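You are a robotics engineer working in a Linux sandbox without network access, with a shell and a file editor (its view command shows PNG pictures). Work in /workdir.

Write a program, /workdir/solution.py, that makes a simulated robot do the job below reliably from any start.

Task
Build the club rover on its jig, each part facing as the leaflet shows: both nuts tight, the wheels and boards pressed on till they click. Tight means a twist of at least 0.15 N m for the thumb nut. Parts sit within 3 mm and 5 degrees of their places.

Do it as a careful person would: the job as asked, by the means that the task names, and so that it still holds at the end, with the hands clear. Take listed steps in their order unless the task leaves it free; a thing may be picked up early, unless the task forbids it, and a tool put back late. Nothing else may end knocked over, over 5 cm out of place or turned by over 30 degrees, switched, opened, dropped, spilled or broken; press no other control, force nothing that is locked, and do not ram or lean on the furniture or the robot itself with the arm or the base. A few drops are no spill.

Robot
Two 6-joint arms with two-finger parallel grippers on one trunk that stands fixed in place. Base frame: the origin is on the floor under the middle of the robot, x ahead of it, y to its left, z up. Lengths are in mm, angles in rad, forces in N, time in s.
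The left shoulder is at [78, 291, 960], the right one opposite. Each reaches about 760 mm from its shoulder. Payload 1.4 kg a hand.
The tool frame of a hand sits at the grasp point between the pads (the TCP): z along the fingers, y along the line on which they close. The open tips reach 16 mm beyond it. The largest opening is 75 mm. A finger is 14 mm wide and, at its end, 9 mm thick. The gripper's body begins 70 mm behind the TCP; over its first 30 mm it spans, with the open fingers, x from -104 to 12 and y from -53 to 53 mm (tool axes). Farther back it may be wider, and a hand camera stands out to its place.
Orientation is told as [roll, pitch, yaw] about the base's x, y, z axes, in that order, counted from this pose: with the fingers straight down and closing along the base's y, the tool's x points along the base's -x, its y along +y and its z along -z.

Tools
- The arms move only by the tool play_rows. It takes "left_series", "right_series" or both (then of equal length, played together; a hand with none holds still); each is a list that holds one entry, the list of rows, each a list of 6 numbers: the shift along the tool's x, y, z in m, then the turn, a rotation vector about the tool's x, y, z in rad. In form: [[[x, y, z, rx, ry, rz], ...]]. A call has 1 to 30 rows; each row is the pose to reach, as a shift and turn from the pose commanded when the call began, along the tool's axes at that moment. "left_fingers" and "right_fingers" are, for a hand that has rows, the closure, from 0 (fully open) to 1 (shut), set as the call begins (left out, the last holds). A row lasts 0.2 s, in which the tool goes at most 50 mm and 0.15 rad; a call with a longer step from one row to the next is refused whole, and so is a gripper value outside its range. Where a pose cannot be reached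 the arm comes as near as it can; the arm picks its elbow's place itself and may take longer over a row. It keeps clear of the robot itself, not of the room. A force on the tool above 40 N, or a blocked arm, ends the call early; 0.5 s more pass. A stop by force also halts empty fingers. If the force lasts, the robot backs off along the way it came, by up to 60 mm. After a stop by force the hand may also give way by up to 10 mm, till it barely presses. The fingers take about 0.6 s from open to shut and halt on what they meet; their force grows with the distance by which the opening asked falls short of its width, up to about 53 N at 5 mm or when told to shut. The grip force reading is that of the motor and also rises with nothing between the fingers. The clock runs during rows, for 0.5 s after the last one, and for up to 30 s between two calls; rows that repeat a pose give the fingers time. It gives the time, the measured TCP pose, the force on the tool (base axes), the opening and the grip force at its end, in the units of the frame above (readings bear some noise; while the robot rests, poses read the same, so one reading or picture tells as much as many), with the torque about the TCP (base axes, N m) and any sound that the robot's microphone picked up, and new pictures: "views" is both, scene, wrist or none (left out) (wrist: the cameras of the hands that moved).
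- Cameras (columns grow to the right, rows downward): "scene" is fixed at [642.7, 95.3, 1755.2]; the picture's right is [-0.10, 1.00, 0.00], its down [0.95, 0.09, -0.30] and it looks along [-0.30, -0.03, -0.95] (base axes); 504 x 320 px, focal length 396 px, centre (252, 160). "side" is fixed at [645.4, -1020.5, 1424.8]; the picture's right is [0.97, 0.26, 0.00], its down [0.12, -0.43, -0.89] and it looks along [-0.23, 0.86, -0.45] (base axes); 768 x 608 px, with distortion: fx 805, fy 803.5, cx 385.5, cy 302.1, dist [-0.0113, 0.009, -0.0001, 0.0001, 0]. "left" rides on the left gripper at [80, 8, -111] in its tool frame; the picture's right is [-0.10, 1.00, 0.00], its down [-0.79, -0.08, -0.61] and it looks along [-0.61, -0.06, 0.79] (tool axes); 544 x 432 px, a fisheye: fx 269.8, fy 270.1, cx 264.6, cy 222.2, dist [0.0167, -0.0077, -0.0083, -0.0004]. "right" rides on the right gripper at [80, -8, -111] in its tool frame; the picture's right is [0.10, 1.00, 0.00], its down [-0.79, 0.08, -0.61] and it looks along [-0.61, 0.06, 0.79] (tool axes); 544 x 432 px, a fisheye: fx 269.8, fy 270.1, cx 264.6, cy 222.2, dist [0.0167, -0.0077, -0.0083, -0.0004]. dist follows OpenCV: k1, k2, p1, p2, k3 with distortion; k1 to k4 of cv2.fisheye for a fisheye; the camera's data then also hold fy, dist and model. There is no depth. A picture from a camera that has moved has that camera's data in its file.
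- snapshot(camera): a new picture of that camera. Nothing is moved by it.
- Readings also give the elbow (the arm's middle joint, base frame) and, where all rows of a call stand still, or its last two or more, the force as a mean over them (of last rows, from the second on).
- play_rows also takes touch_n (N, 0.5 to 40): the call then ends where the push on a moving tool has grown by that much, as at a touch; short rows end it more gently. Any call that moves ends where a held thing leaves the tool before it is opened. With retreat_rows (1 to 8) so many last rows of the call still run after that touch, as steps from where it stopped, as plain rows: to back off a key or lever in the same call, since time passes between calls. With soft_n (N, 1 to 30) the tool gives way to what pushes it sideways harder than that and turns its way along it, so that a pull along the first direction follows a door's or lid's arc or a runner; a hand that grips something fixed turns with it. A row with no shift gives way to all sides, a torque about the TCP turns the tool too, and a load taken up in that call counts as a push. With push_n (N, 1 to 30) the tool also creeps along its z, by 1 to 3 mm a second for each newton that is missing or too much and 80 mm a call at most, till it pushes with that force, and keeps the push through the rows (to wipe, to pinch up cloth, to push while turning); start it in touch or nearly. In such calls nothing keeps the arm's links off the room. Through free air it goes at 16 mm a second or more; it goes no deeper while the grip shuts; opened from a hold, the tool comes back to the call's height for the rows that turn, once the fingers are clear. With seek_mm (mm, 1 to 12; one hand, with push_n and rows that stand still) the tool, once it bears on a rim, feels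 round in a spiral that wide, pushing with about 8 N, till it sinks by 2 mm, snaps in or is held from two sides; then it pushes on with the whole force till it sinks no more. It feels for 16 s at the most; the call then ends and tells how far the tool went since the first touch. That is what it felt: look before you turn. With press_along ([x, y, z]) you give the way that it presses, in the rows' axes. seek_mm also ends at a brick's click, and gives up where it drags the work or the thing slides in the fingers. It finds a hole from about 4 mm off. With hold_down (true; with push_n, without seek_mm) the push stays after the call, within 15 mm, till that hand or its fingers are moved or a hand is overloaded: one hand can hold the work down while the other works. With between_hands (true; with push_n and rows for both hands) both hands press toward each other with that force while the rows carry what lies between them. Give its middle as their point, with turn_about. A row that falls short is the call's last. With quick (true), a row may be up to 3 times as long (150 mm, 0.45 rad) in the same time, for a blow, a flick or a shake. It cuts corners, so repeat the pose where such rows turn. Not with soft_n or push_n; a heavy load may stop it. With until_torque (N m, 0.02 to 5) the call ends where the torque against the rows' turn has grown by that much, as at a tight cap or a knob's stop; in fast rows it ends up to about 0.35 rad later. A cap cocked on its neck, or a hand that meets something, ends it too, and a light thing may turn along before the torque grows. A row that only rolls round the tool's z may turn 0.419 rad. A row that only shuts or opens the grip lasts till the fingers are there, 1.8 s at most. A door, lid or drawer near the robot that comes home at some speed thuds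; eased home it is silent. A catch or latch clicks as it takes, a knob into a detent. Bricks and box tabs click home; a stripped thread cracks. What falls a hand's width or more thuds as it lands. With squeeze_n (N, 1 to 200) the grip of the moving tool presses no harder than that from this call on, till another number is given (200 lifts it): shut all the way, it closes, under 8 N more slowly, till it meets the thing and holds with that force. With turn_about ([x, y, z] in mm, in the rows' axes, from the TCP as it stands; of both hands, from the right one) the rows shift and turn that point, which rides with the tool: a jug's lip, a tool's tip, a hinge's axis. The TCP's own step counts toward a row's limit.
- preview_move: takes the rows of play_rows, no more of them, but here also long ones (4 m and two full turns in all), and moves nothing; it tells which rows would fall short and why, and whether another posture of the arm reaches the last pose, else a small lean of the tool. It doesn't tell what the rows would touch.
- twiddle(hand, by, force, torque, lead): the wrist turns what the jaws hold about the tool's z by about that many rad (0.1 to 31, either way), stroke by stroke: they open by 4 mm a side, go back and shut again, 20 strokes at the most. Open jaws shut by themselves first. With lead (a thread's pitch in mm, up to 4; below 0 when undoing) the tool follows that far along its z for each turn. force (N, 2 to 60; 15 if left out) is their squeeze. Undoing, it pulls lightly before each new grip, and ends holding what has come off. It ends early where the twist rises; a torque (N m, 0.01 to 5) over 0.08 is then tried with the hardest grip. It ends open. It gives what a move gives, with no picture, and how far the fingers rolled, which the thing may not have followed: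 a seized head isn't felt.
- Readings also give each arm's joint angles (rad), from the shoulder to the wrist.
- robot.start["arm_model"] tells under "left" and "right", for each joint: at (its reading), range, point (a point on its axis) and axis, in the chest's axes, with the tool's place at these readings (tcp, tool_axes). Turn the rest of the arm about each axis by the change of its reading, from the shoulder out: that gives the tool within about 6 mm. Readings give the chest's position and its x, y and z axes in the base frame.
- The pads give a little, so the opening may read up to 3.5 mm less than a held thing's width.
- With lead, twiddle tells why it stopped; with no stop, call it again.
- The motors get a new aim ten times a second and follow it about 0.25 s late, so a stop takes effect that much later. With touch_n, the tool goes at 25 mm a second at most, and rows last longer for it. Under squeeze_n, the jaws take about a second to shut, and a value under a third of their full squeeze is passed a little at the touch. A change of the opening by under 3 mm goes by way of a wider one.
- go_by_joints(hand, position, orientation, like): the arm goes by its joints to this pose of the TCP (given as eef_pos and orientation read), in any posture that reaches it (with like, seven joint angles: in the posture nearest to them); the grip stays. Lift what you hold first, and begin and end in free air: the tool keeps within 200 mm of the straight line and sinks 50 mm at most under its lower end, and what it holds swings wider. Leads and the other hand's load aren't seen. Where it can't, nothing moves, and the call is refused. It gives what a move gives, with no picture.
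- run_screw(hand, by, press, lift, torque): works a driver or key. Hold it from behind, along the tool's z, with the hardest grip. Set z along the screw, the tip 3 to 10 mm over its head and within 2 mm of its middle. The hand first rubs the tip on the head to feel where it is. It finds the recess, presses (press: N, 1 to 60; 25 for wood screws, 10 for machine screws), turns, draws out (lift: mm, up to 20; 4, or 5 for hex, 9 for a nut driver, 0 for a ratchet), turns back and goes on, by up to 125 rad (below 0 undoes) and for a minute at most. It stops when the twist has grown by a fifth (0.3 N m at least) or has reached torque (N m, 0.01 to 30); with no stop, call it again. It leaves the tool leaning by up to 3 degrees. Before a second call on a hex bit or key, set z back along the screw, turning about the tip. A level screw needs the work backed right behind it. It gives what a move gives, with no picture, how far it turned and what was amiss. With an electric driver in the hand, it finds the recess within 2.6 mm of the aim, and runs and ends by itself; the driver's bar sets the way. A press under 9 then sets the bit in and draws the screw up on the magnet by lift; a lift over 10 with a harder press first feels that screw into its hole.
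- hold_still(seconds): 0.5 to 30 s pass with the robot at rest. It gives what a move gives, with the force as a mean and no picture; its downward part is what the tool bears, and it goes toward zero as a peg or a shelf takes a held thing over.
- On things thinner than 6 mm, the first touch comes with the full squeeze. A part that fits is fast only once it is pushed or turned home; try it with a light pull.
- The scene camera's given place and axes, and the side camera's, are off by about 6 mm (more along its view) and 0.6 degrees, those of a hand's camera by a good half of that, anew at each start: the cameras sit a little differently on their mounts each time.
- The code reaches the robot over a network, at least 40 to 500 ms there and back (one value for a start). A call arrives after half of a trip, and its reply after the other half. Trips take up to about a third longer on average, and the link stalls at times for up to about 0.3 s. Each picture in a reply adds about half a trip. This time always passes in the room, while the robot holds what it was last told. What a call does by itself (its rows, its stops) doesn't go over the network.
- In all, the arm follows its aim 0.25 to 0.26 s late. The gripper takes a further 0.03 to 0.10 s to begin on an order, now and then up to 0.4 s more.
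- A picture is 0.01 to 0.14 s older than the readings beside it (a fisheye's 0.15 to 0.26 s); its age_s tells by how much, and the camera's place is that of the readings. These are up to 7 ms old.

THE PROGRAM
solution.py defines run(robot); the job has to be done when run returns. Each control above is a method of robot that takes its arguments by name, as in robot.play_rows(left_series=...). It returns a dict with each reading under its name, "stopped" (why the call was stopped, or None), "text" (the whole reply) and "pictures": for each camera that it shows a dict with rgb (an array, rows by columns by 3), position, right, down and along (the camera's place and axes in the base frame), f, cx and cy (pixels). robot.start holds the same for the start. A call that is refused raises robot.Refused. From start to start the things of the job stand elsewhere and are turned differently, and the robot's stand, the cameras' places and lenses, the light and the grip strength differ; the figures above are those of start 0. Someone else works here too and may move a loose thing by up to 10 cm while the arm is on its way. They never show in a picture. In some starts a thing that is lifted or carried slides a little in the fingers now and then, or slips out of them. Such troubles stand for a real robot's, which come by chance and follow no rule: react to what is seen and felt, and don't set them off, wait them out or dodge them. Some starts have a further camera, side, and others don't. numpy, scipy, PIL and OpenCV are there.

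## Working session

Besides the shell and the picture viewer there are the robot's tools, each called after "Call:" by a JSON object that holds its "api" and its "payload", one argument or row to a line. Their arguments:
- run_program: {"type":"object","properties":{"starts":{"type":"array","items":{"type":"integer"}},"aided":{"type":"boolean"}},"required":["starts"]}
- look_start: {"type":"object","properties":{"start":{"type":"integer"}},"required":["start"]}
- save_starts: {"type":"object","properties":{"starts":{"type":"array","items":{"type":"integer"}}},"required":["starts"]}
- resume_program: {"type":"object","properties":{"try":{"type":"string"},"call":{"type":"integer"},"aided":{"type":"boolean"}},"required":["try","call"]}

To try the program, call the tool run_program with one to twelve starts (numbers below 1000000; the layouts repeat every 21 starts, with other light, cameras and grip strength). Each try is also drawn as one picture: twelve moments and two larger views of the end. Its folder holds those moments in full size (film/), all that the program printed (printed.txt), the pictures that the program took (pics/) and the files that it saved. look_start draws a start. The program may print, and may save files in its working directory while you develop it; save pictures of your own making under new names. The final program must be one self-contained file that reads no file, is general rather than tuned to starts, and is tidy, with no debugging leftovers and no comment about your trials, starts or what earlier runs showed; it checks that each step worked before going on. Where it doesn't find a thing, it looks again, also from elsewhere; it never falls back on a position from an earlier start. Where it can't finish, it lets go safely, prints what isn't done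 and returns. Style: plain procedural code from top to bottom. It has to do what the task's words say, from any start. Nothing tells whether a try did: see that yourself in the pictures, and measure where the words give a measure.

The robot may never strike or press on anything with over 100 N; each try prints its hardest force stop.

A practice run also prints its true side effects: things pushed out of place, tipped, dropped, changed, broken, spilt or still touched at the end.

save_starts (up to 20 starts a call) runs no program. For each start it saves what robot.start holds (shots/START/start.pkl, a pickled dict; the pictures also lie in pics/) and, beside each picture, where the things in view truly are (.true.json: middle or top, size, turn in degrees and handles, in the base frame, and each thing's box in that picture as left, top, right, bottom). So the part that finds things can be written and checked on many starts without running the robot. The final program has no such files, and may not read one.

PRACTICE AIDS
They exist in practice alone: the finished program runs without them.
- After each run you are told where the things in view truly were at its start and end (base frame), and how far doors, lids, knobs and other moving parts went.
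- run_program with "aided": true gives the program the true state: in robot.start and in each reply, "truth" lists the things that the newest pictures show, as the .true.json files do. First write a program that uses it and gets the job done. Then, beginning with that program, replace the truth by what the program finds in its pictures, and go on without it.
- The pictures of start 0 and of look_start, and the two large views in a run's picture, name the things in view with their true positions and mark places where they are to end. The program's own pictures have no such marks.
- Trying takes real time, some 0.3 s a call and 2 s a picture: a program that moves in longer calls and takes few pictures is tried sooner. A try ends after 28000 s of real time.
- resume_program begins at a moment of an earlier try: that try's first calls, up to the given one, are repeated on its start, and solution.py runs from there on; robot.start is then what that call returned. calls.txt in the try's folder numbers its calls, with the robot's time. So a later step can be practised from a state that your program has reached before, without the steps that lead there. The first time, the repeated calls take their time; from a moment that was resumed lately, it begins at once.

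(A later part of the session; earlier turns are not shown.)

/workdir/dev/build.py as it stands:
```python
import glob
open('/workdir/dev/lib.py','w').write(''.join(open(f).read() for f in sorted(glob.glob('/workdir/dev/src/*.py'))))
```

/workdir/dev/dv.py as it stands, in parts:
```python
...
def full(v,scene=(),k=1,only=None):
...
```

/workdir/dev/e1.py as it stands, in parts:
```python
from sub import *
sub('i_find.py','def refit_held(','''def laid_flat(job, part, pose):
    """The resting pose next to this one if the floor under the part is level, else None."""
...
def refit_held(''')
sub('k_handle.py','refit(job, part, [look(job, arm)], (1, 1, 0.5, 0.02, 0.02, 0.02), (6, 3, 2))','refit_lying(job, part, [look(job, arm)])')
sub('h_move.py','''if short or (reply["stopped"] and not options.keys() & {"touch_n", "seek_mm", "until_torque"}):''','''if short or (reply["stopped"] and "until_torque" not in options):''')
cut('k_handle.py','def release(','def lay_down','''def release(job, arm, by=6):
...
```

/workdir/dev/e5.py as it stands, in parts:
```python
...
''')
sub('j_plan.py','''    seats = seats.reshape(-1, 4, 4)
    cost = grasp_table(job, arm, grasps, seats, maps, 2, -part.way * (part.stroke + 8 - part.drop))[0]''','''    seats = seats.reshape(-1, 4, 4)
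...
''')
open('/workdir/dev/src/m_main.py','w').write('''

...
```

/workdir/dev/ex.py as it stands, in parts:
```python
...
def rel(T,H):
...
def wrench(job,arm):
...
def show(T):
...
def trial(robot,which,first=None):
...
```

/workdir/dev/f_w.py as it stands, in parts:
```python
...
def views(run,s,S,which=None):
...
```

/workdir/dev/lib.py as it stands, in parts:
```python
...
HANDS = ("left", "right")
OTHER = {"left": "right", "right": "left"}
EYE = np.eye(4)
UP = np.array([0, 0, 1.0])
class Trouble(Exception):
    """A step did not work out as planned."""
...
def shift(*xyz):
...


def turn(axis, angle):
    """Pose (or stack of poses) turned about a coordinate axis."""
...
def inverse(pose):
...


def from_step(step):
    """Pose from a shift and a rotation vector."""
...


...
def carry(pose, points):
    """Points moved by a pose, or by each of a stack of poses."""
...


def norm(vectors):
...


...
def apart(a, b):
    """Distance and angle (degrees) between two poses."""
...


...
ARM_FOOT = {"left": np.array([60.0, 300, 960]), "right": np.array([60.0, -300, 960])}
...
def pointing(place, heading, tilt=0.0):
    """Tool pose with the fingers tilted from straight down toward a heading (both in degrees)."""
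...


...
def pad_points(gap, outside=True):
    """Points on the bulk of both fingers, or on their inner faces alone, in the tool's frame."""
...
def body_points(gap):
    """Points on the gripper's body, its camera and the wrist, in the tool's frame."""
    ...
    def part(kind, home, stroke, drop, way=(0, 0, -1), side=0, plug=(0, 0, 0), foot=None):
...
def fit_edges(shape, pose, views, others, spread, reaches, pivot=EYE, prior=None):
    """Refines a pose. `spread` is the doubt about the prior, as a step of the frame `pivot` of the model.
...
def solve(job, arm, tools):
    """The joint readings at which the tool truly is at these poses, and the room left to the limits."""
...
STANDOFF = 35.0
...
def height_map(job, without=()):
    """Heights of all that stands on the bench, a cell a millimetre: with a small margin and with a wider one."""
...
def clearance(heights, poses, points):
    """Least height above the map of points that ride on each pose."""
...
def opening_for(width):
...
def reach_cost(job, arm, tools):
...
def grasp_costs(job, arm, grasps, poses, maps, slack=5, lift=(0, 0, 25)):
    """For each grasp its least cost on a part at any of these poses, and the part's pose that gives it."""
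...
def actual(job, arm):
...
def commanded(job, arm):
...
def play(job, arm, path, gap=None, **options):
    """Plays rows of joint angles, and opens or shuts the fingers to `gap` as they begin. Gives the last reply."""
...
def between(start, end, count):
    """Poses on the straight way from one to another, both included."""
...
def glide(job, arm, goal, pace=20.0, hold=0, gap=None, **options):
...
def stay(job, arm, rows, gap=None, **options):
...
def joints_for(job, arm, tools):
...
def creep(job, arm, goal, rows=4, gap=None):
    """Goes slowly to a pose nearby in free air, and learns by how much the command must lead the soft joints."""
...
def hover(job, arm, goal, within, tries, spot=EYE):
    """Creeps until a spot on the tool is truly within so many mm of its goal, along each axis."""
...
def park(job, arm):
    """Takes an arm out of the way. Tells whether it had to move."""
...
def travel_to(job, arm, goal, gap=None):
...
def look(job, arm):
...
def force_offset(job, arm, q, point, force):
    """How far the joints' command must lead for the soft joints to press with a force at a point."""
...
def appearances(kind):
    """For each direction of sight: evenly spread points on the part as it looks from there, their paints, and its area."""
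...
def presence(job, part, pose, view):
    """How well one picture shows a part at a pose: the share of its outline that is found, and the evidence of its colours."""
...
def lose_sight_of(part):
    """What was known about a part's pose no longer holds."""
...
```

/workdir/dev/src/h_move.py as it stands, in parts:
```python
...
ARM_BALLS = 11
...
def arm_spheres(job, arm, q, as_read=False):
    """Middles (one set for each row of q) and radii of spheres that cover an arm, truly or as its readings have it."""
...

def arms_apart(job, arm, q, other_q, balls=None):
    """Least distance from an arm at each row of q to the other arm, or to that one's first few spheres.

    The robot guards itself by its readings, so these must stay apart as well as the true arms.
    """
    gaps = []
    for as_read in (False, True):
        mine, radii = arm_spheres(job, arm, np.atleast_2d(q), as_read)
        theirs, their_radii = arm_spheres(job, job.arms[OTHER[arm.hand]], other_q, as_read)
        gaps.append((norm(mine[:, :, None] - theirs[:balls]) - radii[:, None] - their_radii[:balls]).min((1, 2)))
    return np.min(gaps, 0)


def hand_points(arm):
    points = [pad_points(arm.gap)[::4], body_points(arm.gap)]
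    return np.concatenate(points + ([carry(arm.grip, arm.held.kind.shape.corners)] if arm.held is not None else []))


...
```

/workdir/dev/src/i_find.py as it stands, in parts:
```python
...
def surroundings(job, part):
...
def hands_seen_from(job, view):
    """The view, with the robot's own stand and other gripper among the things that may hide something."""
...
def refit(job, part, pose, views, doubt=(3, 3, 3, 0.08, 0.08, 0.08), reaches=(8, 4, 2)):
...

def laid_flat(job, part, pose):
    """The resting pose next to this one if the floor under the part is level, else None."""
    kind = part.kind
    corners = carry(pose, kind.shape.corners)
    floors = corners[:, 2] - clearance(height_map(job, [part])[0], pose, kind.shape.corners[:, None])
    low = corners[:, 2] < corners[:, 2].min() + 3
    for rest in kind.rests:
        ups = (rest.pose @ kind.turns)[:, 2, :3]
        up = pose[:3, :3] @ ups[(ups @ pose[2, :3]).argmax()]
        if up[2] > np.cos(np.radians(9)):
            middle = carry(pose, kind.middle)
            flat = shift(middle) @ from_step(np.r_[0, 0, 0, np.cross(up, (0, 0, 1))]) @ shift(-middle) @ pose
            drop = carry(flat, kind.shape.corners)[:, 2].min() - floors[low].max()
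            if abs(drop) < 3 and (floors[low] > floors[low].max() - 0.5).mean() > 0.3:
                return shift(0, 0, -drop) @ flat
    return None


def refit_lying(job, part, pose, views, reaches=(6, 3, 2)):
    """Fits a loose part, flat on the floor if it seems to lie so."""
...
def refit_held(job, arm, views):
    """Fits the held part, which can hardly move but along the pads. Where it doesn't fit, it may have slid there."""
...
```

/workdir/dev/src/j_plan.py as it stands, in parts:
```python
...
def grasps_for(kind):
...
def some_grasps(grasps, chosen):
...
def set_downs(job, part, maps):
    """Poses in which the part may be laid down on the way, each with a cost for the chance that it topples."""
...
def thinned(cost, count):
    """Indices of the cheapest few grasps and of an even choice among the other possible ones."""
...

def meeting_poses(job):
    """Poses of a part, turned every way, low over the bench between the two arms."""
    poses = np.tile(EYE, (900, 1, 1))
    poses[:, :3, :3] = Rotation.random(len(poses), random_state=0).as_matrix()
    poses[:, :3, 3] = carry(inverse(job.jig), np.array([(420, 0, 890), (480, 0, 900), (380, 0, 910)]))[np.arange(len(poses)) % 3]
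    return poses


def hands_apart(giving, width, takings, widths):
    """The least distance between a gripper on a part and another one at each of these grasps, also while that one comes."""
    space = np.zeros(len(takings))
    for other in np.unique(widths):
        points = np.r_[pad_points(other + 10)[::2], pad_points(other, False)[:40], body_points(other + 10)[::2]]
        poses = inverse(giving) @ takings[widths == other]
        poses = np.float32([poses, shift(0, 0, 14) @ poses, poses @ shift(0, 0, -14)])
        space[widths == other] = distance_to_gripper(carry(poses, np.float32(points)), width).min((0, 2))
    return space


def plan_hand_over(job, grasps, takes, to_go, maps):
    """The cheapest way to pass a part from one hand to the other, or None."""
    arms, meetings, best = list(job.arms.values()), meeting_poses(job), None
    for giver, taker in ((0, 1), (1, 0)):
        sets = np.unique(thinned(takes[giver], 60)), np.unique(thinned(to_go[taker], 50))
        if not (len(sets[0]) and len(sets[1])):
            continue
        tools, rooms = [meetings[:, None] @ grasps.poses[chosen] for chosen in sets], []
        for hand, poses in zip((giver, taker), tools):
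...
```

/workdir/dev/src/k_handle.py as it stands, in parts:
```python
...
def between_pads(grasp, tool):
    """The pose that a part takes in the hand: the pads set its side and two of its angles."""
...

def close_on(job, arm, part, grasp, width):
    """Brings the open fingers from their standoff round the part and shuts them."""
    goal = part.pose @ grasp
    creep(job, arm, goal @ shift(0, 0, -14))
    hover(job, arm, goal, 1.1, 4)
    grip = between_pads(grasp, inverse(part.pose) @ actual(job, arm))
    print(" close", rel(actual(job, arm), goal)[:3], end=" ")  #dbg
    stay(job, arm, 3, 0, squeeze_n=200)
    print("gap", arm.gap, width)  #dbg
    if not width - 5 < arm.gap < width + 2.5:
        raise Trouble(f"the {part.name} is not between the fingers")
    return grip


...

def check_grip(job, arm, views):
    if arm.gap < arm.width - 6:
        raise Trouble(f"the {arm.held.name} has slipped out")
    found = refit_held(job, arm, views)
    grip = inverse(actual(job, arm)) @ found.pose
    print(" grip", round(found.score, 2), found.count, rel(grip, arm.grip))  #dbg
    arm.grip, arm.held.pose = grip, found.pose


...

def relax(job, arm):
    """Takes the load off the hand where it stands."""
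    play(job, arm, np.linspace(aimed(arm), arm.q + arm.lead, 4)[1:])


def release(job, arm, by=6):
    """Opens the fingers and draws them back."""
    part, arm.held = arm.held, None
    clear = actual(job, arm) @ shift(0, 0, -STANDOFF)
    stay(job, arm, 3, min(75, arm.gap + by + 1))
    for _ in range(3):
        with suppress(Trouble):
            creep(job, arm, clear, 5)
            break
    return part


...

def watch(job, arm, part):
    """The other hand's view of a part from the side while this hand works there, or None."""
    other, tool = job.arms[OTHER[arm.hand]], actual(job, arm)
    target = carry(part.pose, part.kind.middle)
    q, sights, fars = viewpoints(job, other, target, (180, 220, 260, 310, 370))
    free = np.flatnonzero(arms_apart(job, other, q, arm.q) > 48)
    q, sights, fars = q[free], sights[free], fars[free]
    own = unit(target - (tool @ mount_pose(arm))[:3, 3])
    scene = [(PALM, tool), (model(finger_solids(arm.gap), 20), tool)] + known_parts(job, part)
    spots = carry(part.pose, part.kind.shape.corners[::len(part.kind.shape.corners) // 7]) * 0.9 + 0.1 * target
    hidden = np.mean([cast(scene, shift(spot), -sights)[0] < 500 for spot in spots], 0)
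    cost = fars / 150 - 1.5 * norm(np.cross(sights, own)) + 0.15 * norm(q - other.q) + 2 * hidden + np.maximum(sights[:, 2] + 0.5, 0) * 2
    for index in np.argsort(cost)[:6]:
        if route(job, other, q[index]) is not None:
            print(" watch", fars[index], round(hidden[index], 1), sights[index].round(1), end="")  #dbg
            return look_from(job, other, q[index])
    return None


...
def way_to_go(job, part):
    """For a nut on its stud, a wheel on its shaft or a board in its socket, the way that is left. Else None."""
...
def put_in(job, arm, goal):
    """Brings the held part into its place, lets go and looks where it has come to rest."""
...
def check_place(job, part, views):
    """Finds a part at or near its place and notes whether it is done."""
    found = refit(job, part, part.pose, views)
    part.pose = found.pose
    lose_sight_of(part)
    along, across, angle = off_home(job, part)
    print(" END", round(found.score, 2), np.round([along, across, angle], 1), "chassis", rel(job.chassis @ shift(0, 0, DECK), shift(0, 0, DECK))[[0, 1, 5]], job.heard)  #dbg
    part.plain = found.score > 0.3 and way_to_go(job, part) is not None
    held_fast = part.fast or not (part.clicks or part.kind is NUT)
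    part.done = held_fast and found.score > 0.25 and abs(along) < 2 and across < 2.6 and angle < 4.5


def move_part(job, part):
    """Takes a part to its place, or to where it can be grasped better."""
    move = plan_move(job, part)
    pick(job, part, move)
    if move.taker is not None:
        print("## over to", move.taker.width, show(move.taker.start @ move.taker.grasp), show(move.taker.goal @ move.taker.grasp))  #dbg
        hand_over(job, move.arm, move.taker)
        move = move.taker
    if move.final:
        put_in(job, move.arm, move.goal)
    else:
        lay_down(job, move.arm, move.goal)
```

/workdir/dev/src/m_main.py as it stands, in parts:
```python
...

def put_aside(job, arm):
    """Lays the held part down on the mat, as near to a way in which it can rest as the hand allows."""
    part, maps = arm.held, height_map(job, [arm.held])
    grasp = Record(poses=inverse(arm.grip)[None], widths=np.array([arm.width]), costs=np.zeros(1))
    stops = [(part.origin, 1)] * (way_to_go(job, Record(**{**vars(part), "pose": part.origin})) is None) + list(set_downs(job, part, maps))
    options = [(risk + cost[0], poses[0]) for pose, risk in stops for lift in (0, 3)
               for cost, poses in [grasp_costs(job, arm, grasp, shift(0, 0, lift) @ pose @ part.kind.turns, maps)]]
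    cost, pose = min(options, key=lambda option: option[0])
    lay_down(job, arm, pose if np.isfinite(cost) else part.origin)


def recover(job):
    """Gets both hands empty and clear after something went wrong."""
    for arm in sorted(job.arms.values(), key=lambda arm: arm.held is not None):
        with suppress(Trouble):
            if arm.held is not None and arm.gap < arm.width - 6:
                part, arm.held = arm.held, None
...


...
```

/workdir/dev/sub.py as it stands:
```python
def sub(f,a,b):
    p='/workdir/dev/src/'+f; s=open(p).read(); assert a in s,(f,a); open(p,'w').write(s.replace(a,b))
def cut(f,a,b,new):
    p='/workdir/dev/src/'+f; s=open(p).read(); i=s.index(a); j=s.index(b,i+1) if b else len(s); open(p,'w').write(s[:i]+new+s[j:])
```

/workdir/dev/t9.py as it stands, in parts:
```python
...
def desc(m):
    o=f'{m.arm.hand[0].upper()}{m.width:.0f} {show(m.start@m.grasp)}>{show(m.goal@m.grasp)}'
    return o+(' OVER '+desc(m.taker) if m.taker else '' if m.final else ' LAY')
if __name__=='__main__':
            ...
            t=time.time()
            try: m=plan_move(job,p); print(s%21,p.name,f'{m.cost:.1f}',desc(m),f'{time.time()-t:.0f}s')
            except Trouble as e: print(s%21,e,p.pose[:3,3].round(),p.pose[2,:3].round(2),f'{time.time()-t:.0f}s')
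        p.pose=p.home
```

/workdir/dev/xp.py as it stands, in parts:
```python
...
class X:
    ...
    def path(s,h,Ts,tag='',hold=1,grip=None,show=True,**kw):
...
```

```bash
cd /workdir/dev; export OMP_NUM_THREADS=1 OPENBLAS_NUM_THREADS=1; cat > e_tmp.py <<'EOF'
from sub import *
cut('j_plan.py','def meeting_poses','def hands_apart','''def askew_grasps(kind):
    """Grasps that miss a pinch's direction by some degrees. They serve to shift a part, which may turn in the fingers."""
    true = some_grasps(grasps_for(kind), thinned(grasps_for(kind).costs, 350))
    skin, found = appearances(kind)[0].reshape(-1, 3)[::29], []
    for angle in np.radians((11, 22, 34)):
        for way in np.radians(np.arange(0, 360, 45)):
            poses = true.poses @ from_step(np.array([0, 0, 0, np.cos(way), 0, np.sin(way)]) * angle)
            x, y, z = np.moveaxis(carry(inverse(poses), skin), -1, 0)
            between_fingers = (z < 18) & (x < 9) & (x > np.minimum(1.2 * z - 22, -9))
            low, high = np.where(between_fingers, y, 99).min(1), np.where(between_fingers, y, -99).max(1)
            poses[:, :3, 3] += poses[:, :3, 1] * (low + high)[:, None] / 2
            good = (high - low < 66) & (high - low > true.widths - 2) & (z.min(1) > -38)
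            found.append((poses[good], np.ceil((high - low)[good] / 2) * 2, true.costs[good] + 4 * angle, true.poses[good], true.widths[good]))
    return Record(**dict(zip(("poses", "widths", "costs", "true_poses", "true_widths"), map(np.concatenate, zip(*found)))))


def meeting_poses(job):
    """Poses of a part, turned every way, low over the bench between the two arms."""
    poses = np.tile(EYE, (1500, 1, 1))
    poses[:, :3, :3] = Rotation.random(len(poses), random_state=0).as_matrix()
    poses[:, :3, 3] = carry(inverse(job.jig), np.array([(420, 0, 880), (480, 0, 890), (390, 0, 900)]))[np.arange(len(poses)) % 3]
    return poses


''')
cut('j_plan.py','def plan_hand_over',None,'''def meeting_room(job, arm, tools):
    """The room that an arm has to its limits at these poses in the air and on the way to them."""
    room = np.minimum(solve(job, arm, tools)[1], solve(job, arm, tools @ shift(0, 0, -STANDOFF - 20))[1])
    return np.where(tools[..., 2, 2] < 0.1, room, 0)


def meeting_ease(job, giver, giving, taking, poses, maps):
    """How well two hands can hold a part at each of these poses: the least of their margins, 1 being ample."""
    taker = job.arms[OTHER[giver.hand]]
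    holds = (giver, poses @ giving), (taker, poses @ taking)
    q, other_q = [solve(job, arm, tools)[0] for arm, tools in holds]
    margins = [meeting_room(job, arm, tools) / 0.6 for arm, tools in holds]
    margins += [clearance(maps[2], tools, body_points(40)[::2]) / 70 for _, tools in holds]
    margins += [arms_apart(job, giver, q, other_q, ARM_BALLS) / 70, arms_apart(job, taker, other_q, q, ARM_BALLS) / 70]
    return np.min(margins, 0)


def best_meeting(job, giver, giving, taking, pose, maps):
    random = np.random.default_rng(0)
    for size in np.geomspace(1, 0.3, 6):
        steps = random.normal(0, size, (100, 6)) * (25, 25, 25, 0.15, 0.15, 0.15)
        tried = pose @ np.array([EYE] + [from_step(step) for step in steps])
        ease = meeting_ease(job, giver, giving, taking, tried, maps)
        pose = tried[(np.minimum(ease, 0.9) - tried[:, 2, 3] / 600).argmax()]
    return pose


def hand_overs(job, giver, grasps, givings, to_go, maps):
    """For grasps of one hand, the cheapest way on by the other hand: cost, the other's grasp, and where they meet."""
    meetings, takings = meeting_poses(job), np.unique(thinned(to_go, 50))
    taken = some_grasps(grasps, takings)
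    their_room = meeting_room(job, job.arms[OTHER[giver.hand]], meetings[:, None] @ taken.poses)
    for index in givings if len(takings) else ():
        giving = grasps.poses[index]
        room = np.minimum(meeting_room(job, giver, meetings @ giving)[:, None], their_room)
        space = hands_apart(giving, grasps.widths[index], taken.poses, taken.widths)
        cost = to_go[takings] + 2 * taken.poses[:, :3, 2] @ giving[:3, 2] + np.maximum(9 - space, 0) / 2 + 0.4 / np.maximum(room.max(0), 0.1)
        cost[(space < 2) | (room.max(0) < 0.15)] = np.inf
        for choice in np.argsort(cost)[:min(3, np.isfinite(cost).sum())]:
            poses = meetings[np.argsort(-room[:, choice])[:8]]
            ease = meeting_ease(job, giver, giving, taken.poses[choice], poses, maps)
            if ease.max() > 0.25:
                yield index, cost[choice] + 4, takings[choice], poses[ease.argmax()]
                break


def for_both_arms(job, costs, *arguments):
    """A table of costs and one of poses, a row for each arm."""
    return map(np.array, zip(*[costs(job, arm, *arguments) for arm in job.arms.values()]))


def plan_shift(job, part, maps):
    """An askew grasp with which to lift a part out of an awkward place, or None."""
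    grasps, turns = askew_grasps(part.kind), part.kind.turns
    costs, lying = for_both_arms(job, grasp_costs, grasps, part.pose @ turns[::len(turns) // 8 + 1], maps, 4)
    slope = np.abs((lying @ grasps.poses)[..., 2, 1])
    costs += np.where(slope < 0.4, 4 * slope, np.inf) + np.random.default_rng(part.tries).random(costs.shape) * min(part.tries, 3) * 0.3
    hand, index = np.unravel_index(costs.argmin(), costs.shape)
    if np.isfinite(costs.min()):
        return Record(arm=job.arms[HANDS[hand]], grasp=grasps.poses[index], width=grasps.widths[index], start=lying[hand, index],
                      goal=None, final=False, taker=None, true_grasp=grasps.true_poses[index], true_width=grasps.true_widths[index],
                      cost=costs.min())
    return None


def plan_move(job, part):
    """The next move with a part: which arm takes it how, who takes it over, and where it goes. None if there is none.

    The move is final if it ends at the part's place. Otherwise the part is laid down to be grasped anew.
    """
    maps, grasps, turns = height_map(job, [part]), grasps_for(part.kind), part.kind.turns
    takes, lying = for_both_arms(job, grasp_costs, grasps, part.pose @ turns, maps)
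    to_go, goals = for_both_arms(job, seat_costs, part, grasps, maps)
    takes += np.random.default_rng(part.tries).random(takes.shape) * min(part.tries, 3) * 0.4
    final, passed_to = np.ones(to_go.shape, bool), np.full(to_go.shape, -1)
    if (takes + to_go).min() > 7.5 and np.isfinite(takes).any():
        chosen = np.unique(np.concatenate([thinned(cost, 70) for cost in (*takes, *to_go, grasps.costs)]))
        grasps = some_grasps(grasps, chosen)
        takes, lying, to_go, goals, final, passed_to = [table[:, chosen] for table in (takes, lying, to_go, goals, final, passed_to)]
        stops = [(*for_both_arms(job, grasp_costs, grasps, pose @ turns, maps), risk) for pose, risk in set_downs(job, part, maps)]
        direct, seats = to_go.copy(), goals.copy()
        for givings in (takes + np.inf, takes, np.min([takes] + [stop[0] for stop in stops], 0)):
            for hand, arm in enumerate(job.arms.values()):
                for index, cost, taking, pose in hand_overs(job, arm, grasps, np.unique(thinned(givings[hand], 60)), direct[1 - hand], maps):
                    if cost < to_go[hand, index]:
                        to_go[hand, index], goals[hand, index], passed_to[hand, index] = cost, pose, taking
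            for cost, poses, risk in stops * 3:
                through = cost + (cost + to_go).min() + risk
                better = through < to_go
                to_go[better], goals[better], final[better], passed_to[better] = through[better], poses[better], False, -1
            if (takes + to_go).min() < 12:
                break
    hand, index = np.unravel_index((takes + to_go).argmin(), takes.shape)
    if not np.isfinite(to_go[hand, index]) or takes[hand, index] > 4.5:
        return plan_shift(job, part, maps)
    move = Record(arm=job.arms[HANDS[hand]], grasp=grasps.poses[index], width=grasps.widths[index], start=lying[hand, index],
                  goal=goals[hand, index], final=final[hand, index], taker=None)
    move.cost = (takes + to_go).min()  #dbg
    taking = passed_to[hand, index]
    if taking >= 0:
        move.goal = best_meeting(job, move.arm, move.grasp, grasps.poses[taking], move.goal, maps)
        move.taker = Record(arm=job.arms[HANDS[1 - hand]], grasp=grasps.poses[taking], width=grasps.widths[taking], start=move.goal,
                            goal=seats[1 - hand, taking], final=True)
    return move


def plan_pull(job, part):
    """How the tips of the shut fingers can draw a part to where it is easier to grasp: the arm, its pose on the part and the shift."""
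    kind, maps, with_part = part.kind, height_map(job, [part]), height_map(job)
    skin, middle = carry(part.pose, appearances(kind)[0].reshape(-1, 3)[::7]), carry(part.pose, kind.middle)
    on_top = skin[(skin[:, 2] - norm(skin[:, :2] - middle[:2]) * 0.6).argmax()]
    tools = np.array([pointing(on_top, heading, tilt) @ turn(2, roll) for heading in range(0, 360, 8)
                      for tilt in (20, 35, 45, 52, 58) for roll in (0, np.pi / 2, -np.pi / 2)])
    tips = carry(tools, np.array([(x, y, 16) for x in (-5, 5) for y in (-4, 4)])) - on_top
    tools[:, :3, 3] -= np.c_[tips[..., :2].mean(1), tips[..., 2].min(1)]
    grasps, options = some_grasps(grasps_for(kind), thinned(grasps_for(kind).costs, 300)), []
    feet, floor = carry(inverse(job.jig), np.array(list(ARM_FOOT.values())))[:, :2], clearance(maps[0], part.pose, skin)
    for way in turn(2, np.radians(np.arange(0, 360, 15)))[:, :3, 0]:
        for length in (30, 55, 90):
            steps = np.array([shift(way * along) for along in np.linspace(8, length, 8)])
            heights = clearance(maps[0], steps @ part.pose, skin)
            if heights.min() < min(floor, 0) - 1 or clearance(maps[1], steps[-1] @ part.pose, skin) < min(floor, 0) - 1:
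                break
            takes = next(for_both_arms(job, grasp_costs, grasps, steps[-1] @ part.pose @ kind.turns[::6], maps)).min()
            gain = min(takes, 5) + np.abs(norm(middle[:2] + length * way[:2] - feet).min() - 430) / 40 + length / 100 + heights.max() / 4
            for arm in job.arms.values():
                cost = sum(reach_cost(job, arm, step @ tools) for step in (EYE, shift(0, 0, 20), steps[-1])) / 3 + gain
                clear = np.minimum(clearance(with_part[1], tools, body_points(0)), clearance(maps[1], steps[-1] @ tools, body_points(0)))
                cost += np.where((clear > 2) & (clearance(maps[1], tools, pad_points(0)) > 1), 2 / np.maximum(clear, 2), np.inf)
                options.append((cost.min(), arm, tools[cost.argmin()], way * length, on_top))
    best = min(options, key=lambda option: option[0], default=(np.inf,))
    if not np.isfinite(best[0]):
        raise Trouble(f"no hand can get at the {part.name}")
    return best[1:]
''')
cut('h_move.py','def arms_apart','def hand_points','''def arms_apart(job, arm, q, other_q, balls=None):
    """Least distance from an arm at each row of q to the other arm, or to that one's first few spheres.

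    The robot guards itself by its readings, so these must stay apart as well as the true arms.
    """
    gaps = []
    for as_read in (False, True):
        mine, radii = arm_spheres(job, arm, np.atleast_2d(q), as_read)
        theirs, their_radii = arm_spheres(job, job.arms[OTHER[arm.hand]], np.atleast_2d(other_q), as_read)
        gaps.append((norm(mine[:, :, None] - theirs[:, None, :balls]) - radii[:, None] - their_radii[:balls]).min((1, 2)))
    return np.min(gaps, 0)


''')
sub('t9.py'.replace('t9.py','../t9.py'),'''    o=f'{m.arm.hand[0].upper()}{m.width:.0f} {show(m.start@m.grasp)}>{show(m.goal@m.grasp)}'
''','''    if m.goal is None: return f'LOOSE {m.arm.hand[0].upper()}{m.width:.0f}/{m.true_width:.0f} {show(m.start@m.grasp)} {apart(m.grasp,m.true_grasp)[1]:.0f}deg'
    o=f'{m.arm.hand[0].upper()}{m.width:.0f} {show(m.start@m.grasp)}>{show(m.goal@m.grasp)}'
''')
sub('../t9.py',"if m.taker else","if getattr(m,'taker',None) else")
sub('../t9.py','''            try: m=plan_move(job,p); print(s%21,p.name,f'{m.cost:.1f}',desc(m),f'{time.time()-t:.0f}s')
''','''            try:
                m=plan_move(job,p)
                if m is None: a,T,w,_=plan_pull(job,p); print(s%21,p.name,'PULL',a.hand,show(T),w.round(),p.pose[:3,3].round(),f'{time.time()-t:.0f}s')
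                elif m.cost>4 or m.goal is None: print(s%21,p.name,f'{m.cost:.1f}',desc(m),f'{time.time()-t:.0f}s')
''')
EOF
python3 e_tmp.py && python3 build.py && (timeout 560 python3 t9.py "range(11)" 105 106 107 108 110 111 > /tmp/a.txt 2>&1 & timeout 560 python3 t9.py "range(11)" 112 113 114 117 118 119 > /tmp/b.txt 2>&1; wait; cat /tmp/a.txt /tmp/b.txt)
```

```text
0 clamp 3.8 LOOSE L32/22 cY t8@-119 22deg 2s
0 line sensor 4.1 LOOSE R38/29 cY t14@95 34deg 4s
0 sonar PULL right cX t45@56 [-45. -78.   0.] [333. -67. 763.] 18s
1 controller 5.4 R44 cX t25@90>cY t25@150 LAY 3s
1 sonar 9.5 R21 cY t39@24>cY t50@-179 OVER L13 cX t66@90>cY t25@0 4s
2 sonar 9.0 R16 cX t45@79>cX t51@154 OVER L13 cZ t55@41>cY t10@0 4s
3 clamp 5.7 L22 cY t39@177>cZ t81@52 OVER R22 cZ t88@-144>cY t20@180 5s
3 left thumb nut PULL left cZ t52@120 [ 64. -64.   0.] [-356.   -9.  756.] 11s
3 right thumb nut PULL left cY t45@136 [ 64. -64.   0.] [-353. -124.  751.] 10s
3 left wheel 9.0 L16 cX t50@89>cZ t78@57 OVER R56 cX t62@-123>cY t42@-163 2s
3 sonar PULL right cY t20@96 [-21.  21.   0.] [248. 180. 741.] 8s
5 battery holder 6.1 L32 cY t15@139>cX t15@90 LAY 3s
5 no hand can get at the right thumb nut [-280.  153.  734.] [-0.24 -0.84 -0.49] 9s
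5 line sensor 3.5 LOOSE R52/29 cY t49@29 34deg 1s
5 sonar 10.4 R45 cY t0@173>cX t0@-120 LAY 8s
6 clamp 6.2 L22 cY t54@178>cY t67@31 OVER R22 cY t83@-148>cY t25@180 5s
6 left thumb nut PULL left cZ t52@136 [ 64. -64.   0.] [-376.   11.  746.] 9s
6 left wheel 6.9 L16 cX t53@90>cX t40@90 0s
6 line sensor 5.0 R29 cX t5@114>cX t5@-120 LAY 3s
6 sonar 6.6 R21 cY t45@173>cX t67@-139 OVER L13 cZ t56@36>cY t50@180 4s
7 controller 6.7 R44 cX t36@109>cY t36@150 LAY 4s
7 sonar 7.1 R21 cY t40@172>cZ t72@155 OVER L13 cX t39@23>cY t15@0 9s
8 clamp 1.9 LOOSE L24/22 cY t7@-84 11deg 2s
8 sonar PULL right cY t35@96 [29. -8.  0.] [121. 169. 753.] 11s
9 right thumb nut PULL left cX t35@88 [ -0. -55.   0.] [-256.  106.  756.] 11s
9 line sensor 4.1 LOOSE L38/29 cY t16@59 34deg 1s
9 sonar PULL right cZ t45@120 [ 78. -45.   0.] [ 73. 135. 763.] 9s
12 sonar 7.6 R21 cY t20@166>cX t65@81 OVER L13 cY t38@-25>cY t30@0 6s
13 battery holder 6.9 L32 cX t5@101>cX t15@120 LAY 3s
13 left thumb nut 2.0 LOOSE L24/23 cY t1@-2 11deg 8s
13 controller PULL right cZ t45@112 [21. 21.  0.] [107. 130. 765.] 9s
13 line sensor 5.2 R29 cX t14@99>cY t10@150 LAY 4s
13 no hand can get at the sonar [ 12. 138. 763.] [ 0.  1. -0.] 9s
14 right thumb nut PULL left cX t20@88 [14. 53.  0.] [  -9. -177.  743.] 12s
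14 controller PULL right cZ t45@88 [26. 15.  0.] [210. 142. 758.] 9s
```

```bash
cd /workdir/dev; export OMP_NUM_THREADS=1 OPENBLAS_NUM_THREADS=1; cat > e_tmp.py <<'EOF'
from sub import *
cut('k_handle.py','def close_on','def check_grip','''def close_on(job, arm, part, move):
    """Brings the open fingers from their standoff round the part and shuts them. Gives the part's pose in the hand."""
    goal = part.pose @ move.grasp
    creep(job, arm, goal @ shift(0, 0, -14))
    hover(job, arm, goal, 1.1, 4)
    tool = inverse(part.pose) @ actual(job, arm)
    print(" close", rel(actual(job, arm), goal)[:3], end=" ")  #dbg
    stay(job, arm, 3 if move.true is None else 7, 0, squeeze_n=200 if move.true is None else 20)
    print("gap", arm.gap, move.width)  #dbg
    true = move.true or move
    if not true.width - 5 < arm.gap < move.width + 2.5:
        raise Trouble(f"the {part.name} is not between the fingers")
    turned = np.clip((move.width - arm.gap) / max(move.width - true.width, 1), 0, 1)
    return between_pads(between(move.grasp, true.grasp, 11)[int(10 * turned)], tool)


def confirm_place(job, arm, part):
    """Looks whether the part still lies where the hand is about to reach for it, and how exactly."""
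    view = hands_seen_from(job, look(job, arm))
    found = refit_lying(job, part, part.pose, [view] + part.views[:2])
    there = presence(job, part, found.pose, view)
    print(" refit", round(found.score, 2), there.round(2), rel(found.pose, part.pose), end="")  #dbg
    if there[0] < 0.2 and there[1] < 0.8 or there.prod() < 0.15:
        raise Trouble(f"the {part.name} is not where it was")
    part.pose = found.pose


def pick(job, part, move):
    arm = move.arm
    print("##", part.name, arm.hand, move.width, show(move.start @ move.grasp), "LOOSE" if move.true else show(move.goal @ move.grasp), round(move.cost, 1), "t", job.robot.last["time_s"])  #dbg
    part.pose = move.start
    travel_to(job, arm, part.pose @ move.grasp @ shift(0, 0, -STANDOFF), opening_for(move.width))
    confirm_place(job, arm, part)
    arm.grip = close_on(job, arm, part, move)
    arm.held, arm.width, part.origin = part, (move.true or move).width, part.pose
    lose_sight_of(part)
    if way_to_go(job, part) is None:
        glide(job, arm, shift(0, 0, 25) @ commanded(job, arm), 12)


def pull(job, part):
    """Draws a part along the floor under the tips of the shut fingers."""
    arm, tool, step, spot = plan_pull(job, part)
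    print("## pull", part.name, arm.hand, show(tool), step.round(), "t", job.robot.last["time_s"])  #dbg
    before = part.pose
    travel_to(job, arm, shift(0, 0, 20) @ tool, 0)
    confirm_place(job, arm, part)
    tool = shift(carry(part.pose @ inverse(before), spot) - spot) @ tool
    hover(job, arm, shift(0, 0, 6) @ tool, 2, 4)
    offsets = np.r_[np.linspace(4 * UP, -2 * UP, 6), np.linspace(0, step, int(norm(step) / 5))[1:] - 2 * UP]
    q = joints_for(job, arm, np.array([shift(offset) @ tool for offset in offsets]))
    pushes = np.minimum(np.arange(len(q)) / 2, 2.5)
    play(job, arm, q + arm.lead + [force_offset(job, arm, row, spot + offset, -push * UP) for row, offset, push in zip(q, offsets, pushes)])
    print(" pulled", rel(actual(job, arm), shift(step) @ tool)[:3], wrench(job, arm)[:3].round())  #dbg
    part.pose = shift(step) @ part.pose
    lose_sight_of(part)
    creep(job, arm, shift(step + 25 * UP) @ tool, 6)


''')
cut('k_handle.py','def check_grip','def relax','''def check_grip(job, arm, views, askew=False):
    if arm.gap < arm.width - 6:
        raise Trouble(f"the {arm.held.name} has slipped out")
    found = refit_widely(job, arm.held, arm.held.pose, views, 4, 0.2) if askew else refit_held(job, arm, views)
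    grip = inverse(actual(job, arm)) @ found.pose
    print(" grip", round(found.score, 2), found.count, rel(grip, arm.grip))  #dbg
    if found.score * found.count > 8:
        arm.grip, arm.held.pose = grip, found.pose


def hand_over(job, giver, move):
    """Holds the part out for the other hand, which takes it with the grasp of `move`."""
    part, taker = giver.held, move.arm
    park(job, taker)
    travel_to(job, giver, move.start @ inverse(giver.grip))
    check_grip(job, giver, [look(job, giver)])
    travel_to(job, taker, part.pose @ move.grasp @ shift(0, 0, -STANDOFF - 15), opening_for(move.width))
    for back in (STANDOFF, 24):
        creep(job, taker, part.pose @ move.grasp @ shift(0, 0, -back))
        found = refit_widely(job, part, part.pose, [hands_seen_from(job, look(job, taker))], 5, 0.04)
        print(" offered", round(found.score, 2), found.count, rel(found.pose, part.pose))  #dbg
        if found.score < 0.25:
            raise Trouble(f"the {taker.hand} hand does not see the {part.name} in the other")
        giver.grip, part.pose = inverse(actual(job, giver)) @ found.pose, found.pose
    taker.grip = close_on(job, taker, part, move)
    taker.held, taker.width = part, move.width
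    release(job, giver, 8)
    park(job, giver)
    check_grip(job, taker, [look(job, taker)])


''')
cut('k_handle.py','def release','def watch','''def release(job, arm, most=26):
    """Opens the fingers, as far as there is room, and draws them back."""
    part, arm.held = arm.held, None
    tool, heights = actual(job, arm), height_map(job, [part])[0]
    room = [clearance(heights, tool, pad_points(arm.gap + more)) for more in range(0, most + 2, 2)]
    more = max(8, 2 * np.argmin(np.r_[room, -99] > min(room[0], 1) - 0.5) - 4)
    stay(job, arm, 3, min(75, arm.gap + more))
    for back in (12, STANDOFF):
        with suppress(Trouble):
            creep(job, arm, tool @ shift(0, 0, -back))
    return part


def lay_down(job, arm, pose):
    travel_to(job, arm, shift(0, 0, 20) @ pose @ inverse(arm.grip))
    check_grip(job, arm, [look(job, arm)])
    for height in (7, -0.5):
        creep(job, arm, shift(0, 0, height) @ pose @ inverse(arm.grip))
    arm.held.pose = pose
    lose_sight_of(release(job, arm, 16))


def put_aside(job, arm):
    """Lays the held part down on the mat as the grip allows, if possible so that it can go straight on to its place from there."""
    part, maps = arm.held, height_map(job, [arm.held])
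    held = Record(poses=inverse(arm.grip)[None], widths=np.array([arm.gap + 1]).round(), costs=np.zeros(1))
    stops = [(part.origin, 9)] * (way_to_go(job, Record(**{**vars(part), "pose": part.origin})) is None) + list(set_downs(job, part, maps))
    options = [(risk + cost[0] + lift, poses[0]) for pose, risk in stops for lift in (0, 3)
               for cost, poses in [grasp_costs(job, arm, held, shift(0, 0, lift) @ pose @ part.kind.turns, maps)] if np.isfinite(cost[0])]
    grasps = some_grasps(grasps_for(part.kind), thinned(grasps_for(part.kind).costs, 500))
    to_go = next(for_both_arms(job, seat_costs, part, grasps, maps))

    def whole_cost(option):
        takes = next(for_both_arms(job, grasp_costs, grasps, option[1] @ part.kind.turns[::3], maps))
        return option[0] + min((takes + to_go).min(), 10 - 8 * np.isfinite(takes).mean())
    lay_down(job, arm, min(sorted(options, key=lambda option: option[0])[:30], key=whole_cost, default=(0, part.origin))[1])


''')
cut('m_main.py','def put_aside','def recover','')
cut('k_handle.py','def move_part',None,'''def move_part(job, part):
    """Takes a part to its place, or to where it can be grasped better."""
    move = plan_move(job, part)
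    if move is None:
        return pull(job, part)
    pick(job, part, move)
    if move.taker is not None:
        print("## over to", move.taker.width, show(move.taker.start @ move.taker.grasp), show(move.taker.goal @ move.taker.grasp))  #dbg
        hand_over(job, move.arm, move.taker)
        move = move.taker
    if move.true is not None:
        check_grip(job, move.arm, [look(job, move.arm)], askew=True)
        put_aside(job, move.arm)
    elif move.final:
        put_in(job, move.arm, move.goal)
    else:
        lay_down(job, move.arm, move.goal)
''')
sub('j_plan.py','true_grasp=grasps.true_poses[index], true_width=grasps.true_widths[index],','true=Record(grasp=grasps.true_poses[index], width=grasps.true_widths[index]),')
sub('j_plan.py','final=final[hand, index], taker=None)','final=final[hand, index], taker=None, true=None)')
sub('j_plan.py','goal=seats[1 - hand, taking], final=True)','goal=seats[1 - hand, taking], final=True, true=None)')
sub('../t9.py','m.true_width','m.true.width'); sub('../t9.py','m.true_grasp','m.true.grasp')
sub('i_find.py','def laid_flat','''def refit_widely(job, part, pose, views, far, angle):
    """Fits a part whose pose may be off by about so many mm and rad."""
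    random, middle = np.random.default_rng(0), shift(part.kind.middle)
    doubt = np.array([far] * 3 + [angle] * 3)
    best = refit(job, part, pose, views, doubt * 0.7)
    for step in random.normal(0, 0.7, (14 if best.score < 0.5 else 0, 6)) * doubt:
        found = fit_edges(part.kind.shape, pose @ middle @ from_step(step) @ inverse(middle), views, surroundings(job, part),
                          doubt * 0.7, (8, 4, 2), middle, pose)
        best = found if found.score > 1.03 * best.score else best
    return best


def laid_flat''')
sub('k_handle.py','''    part.done = held_fast and found.score > 0.25 and abs(along) < 2 and across < 2.6 and angle < 4.5
''','''    part.done = held_fast and found.score > 0.25 and abs(along) < 2 and across < 2.6 and angle < 4.5
    if part.clicks and part.fast and not part.done:  #dbg
        print("CLICKED BUT NOT SEEN HOME")  #dbg
        part.done = True  #dbg
''')
EOF
python3 e_tmp.py && python3 build.py && python3 -c "import ex"; cat > ../solution.py <<'EOF'
import sys; sys.path.insert(0,'/workdir/dev')
from ex import *
def run(robot):
    trial(robot,[8,10])
EOF
```

```text
(no output)
```

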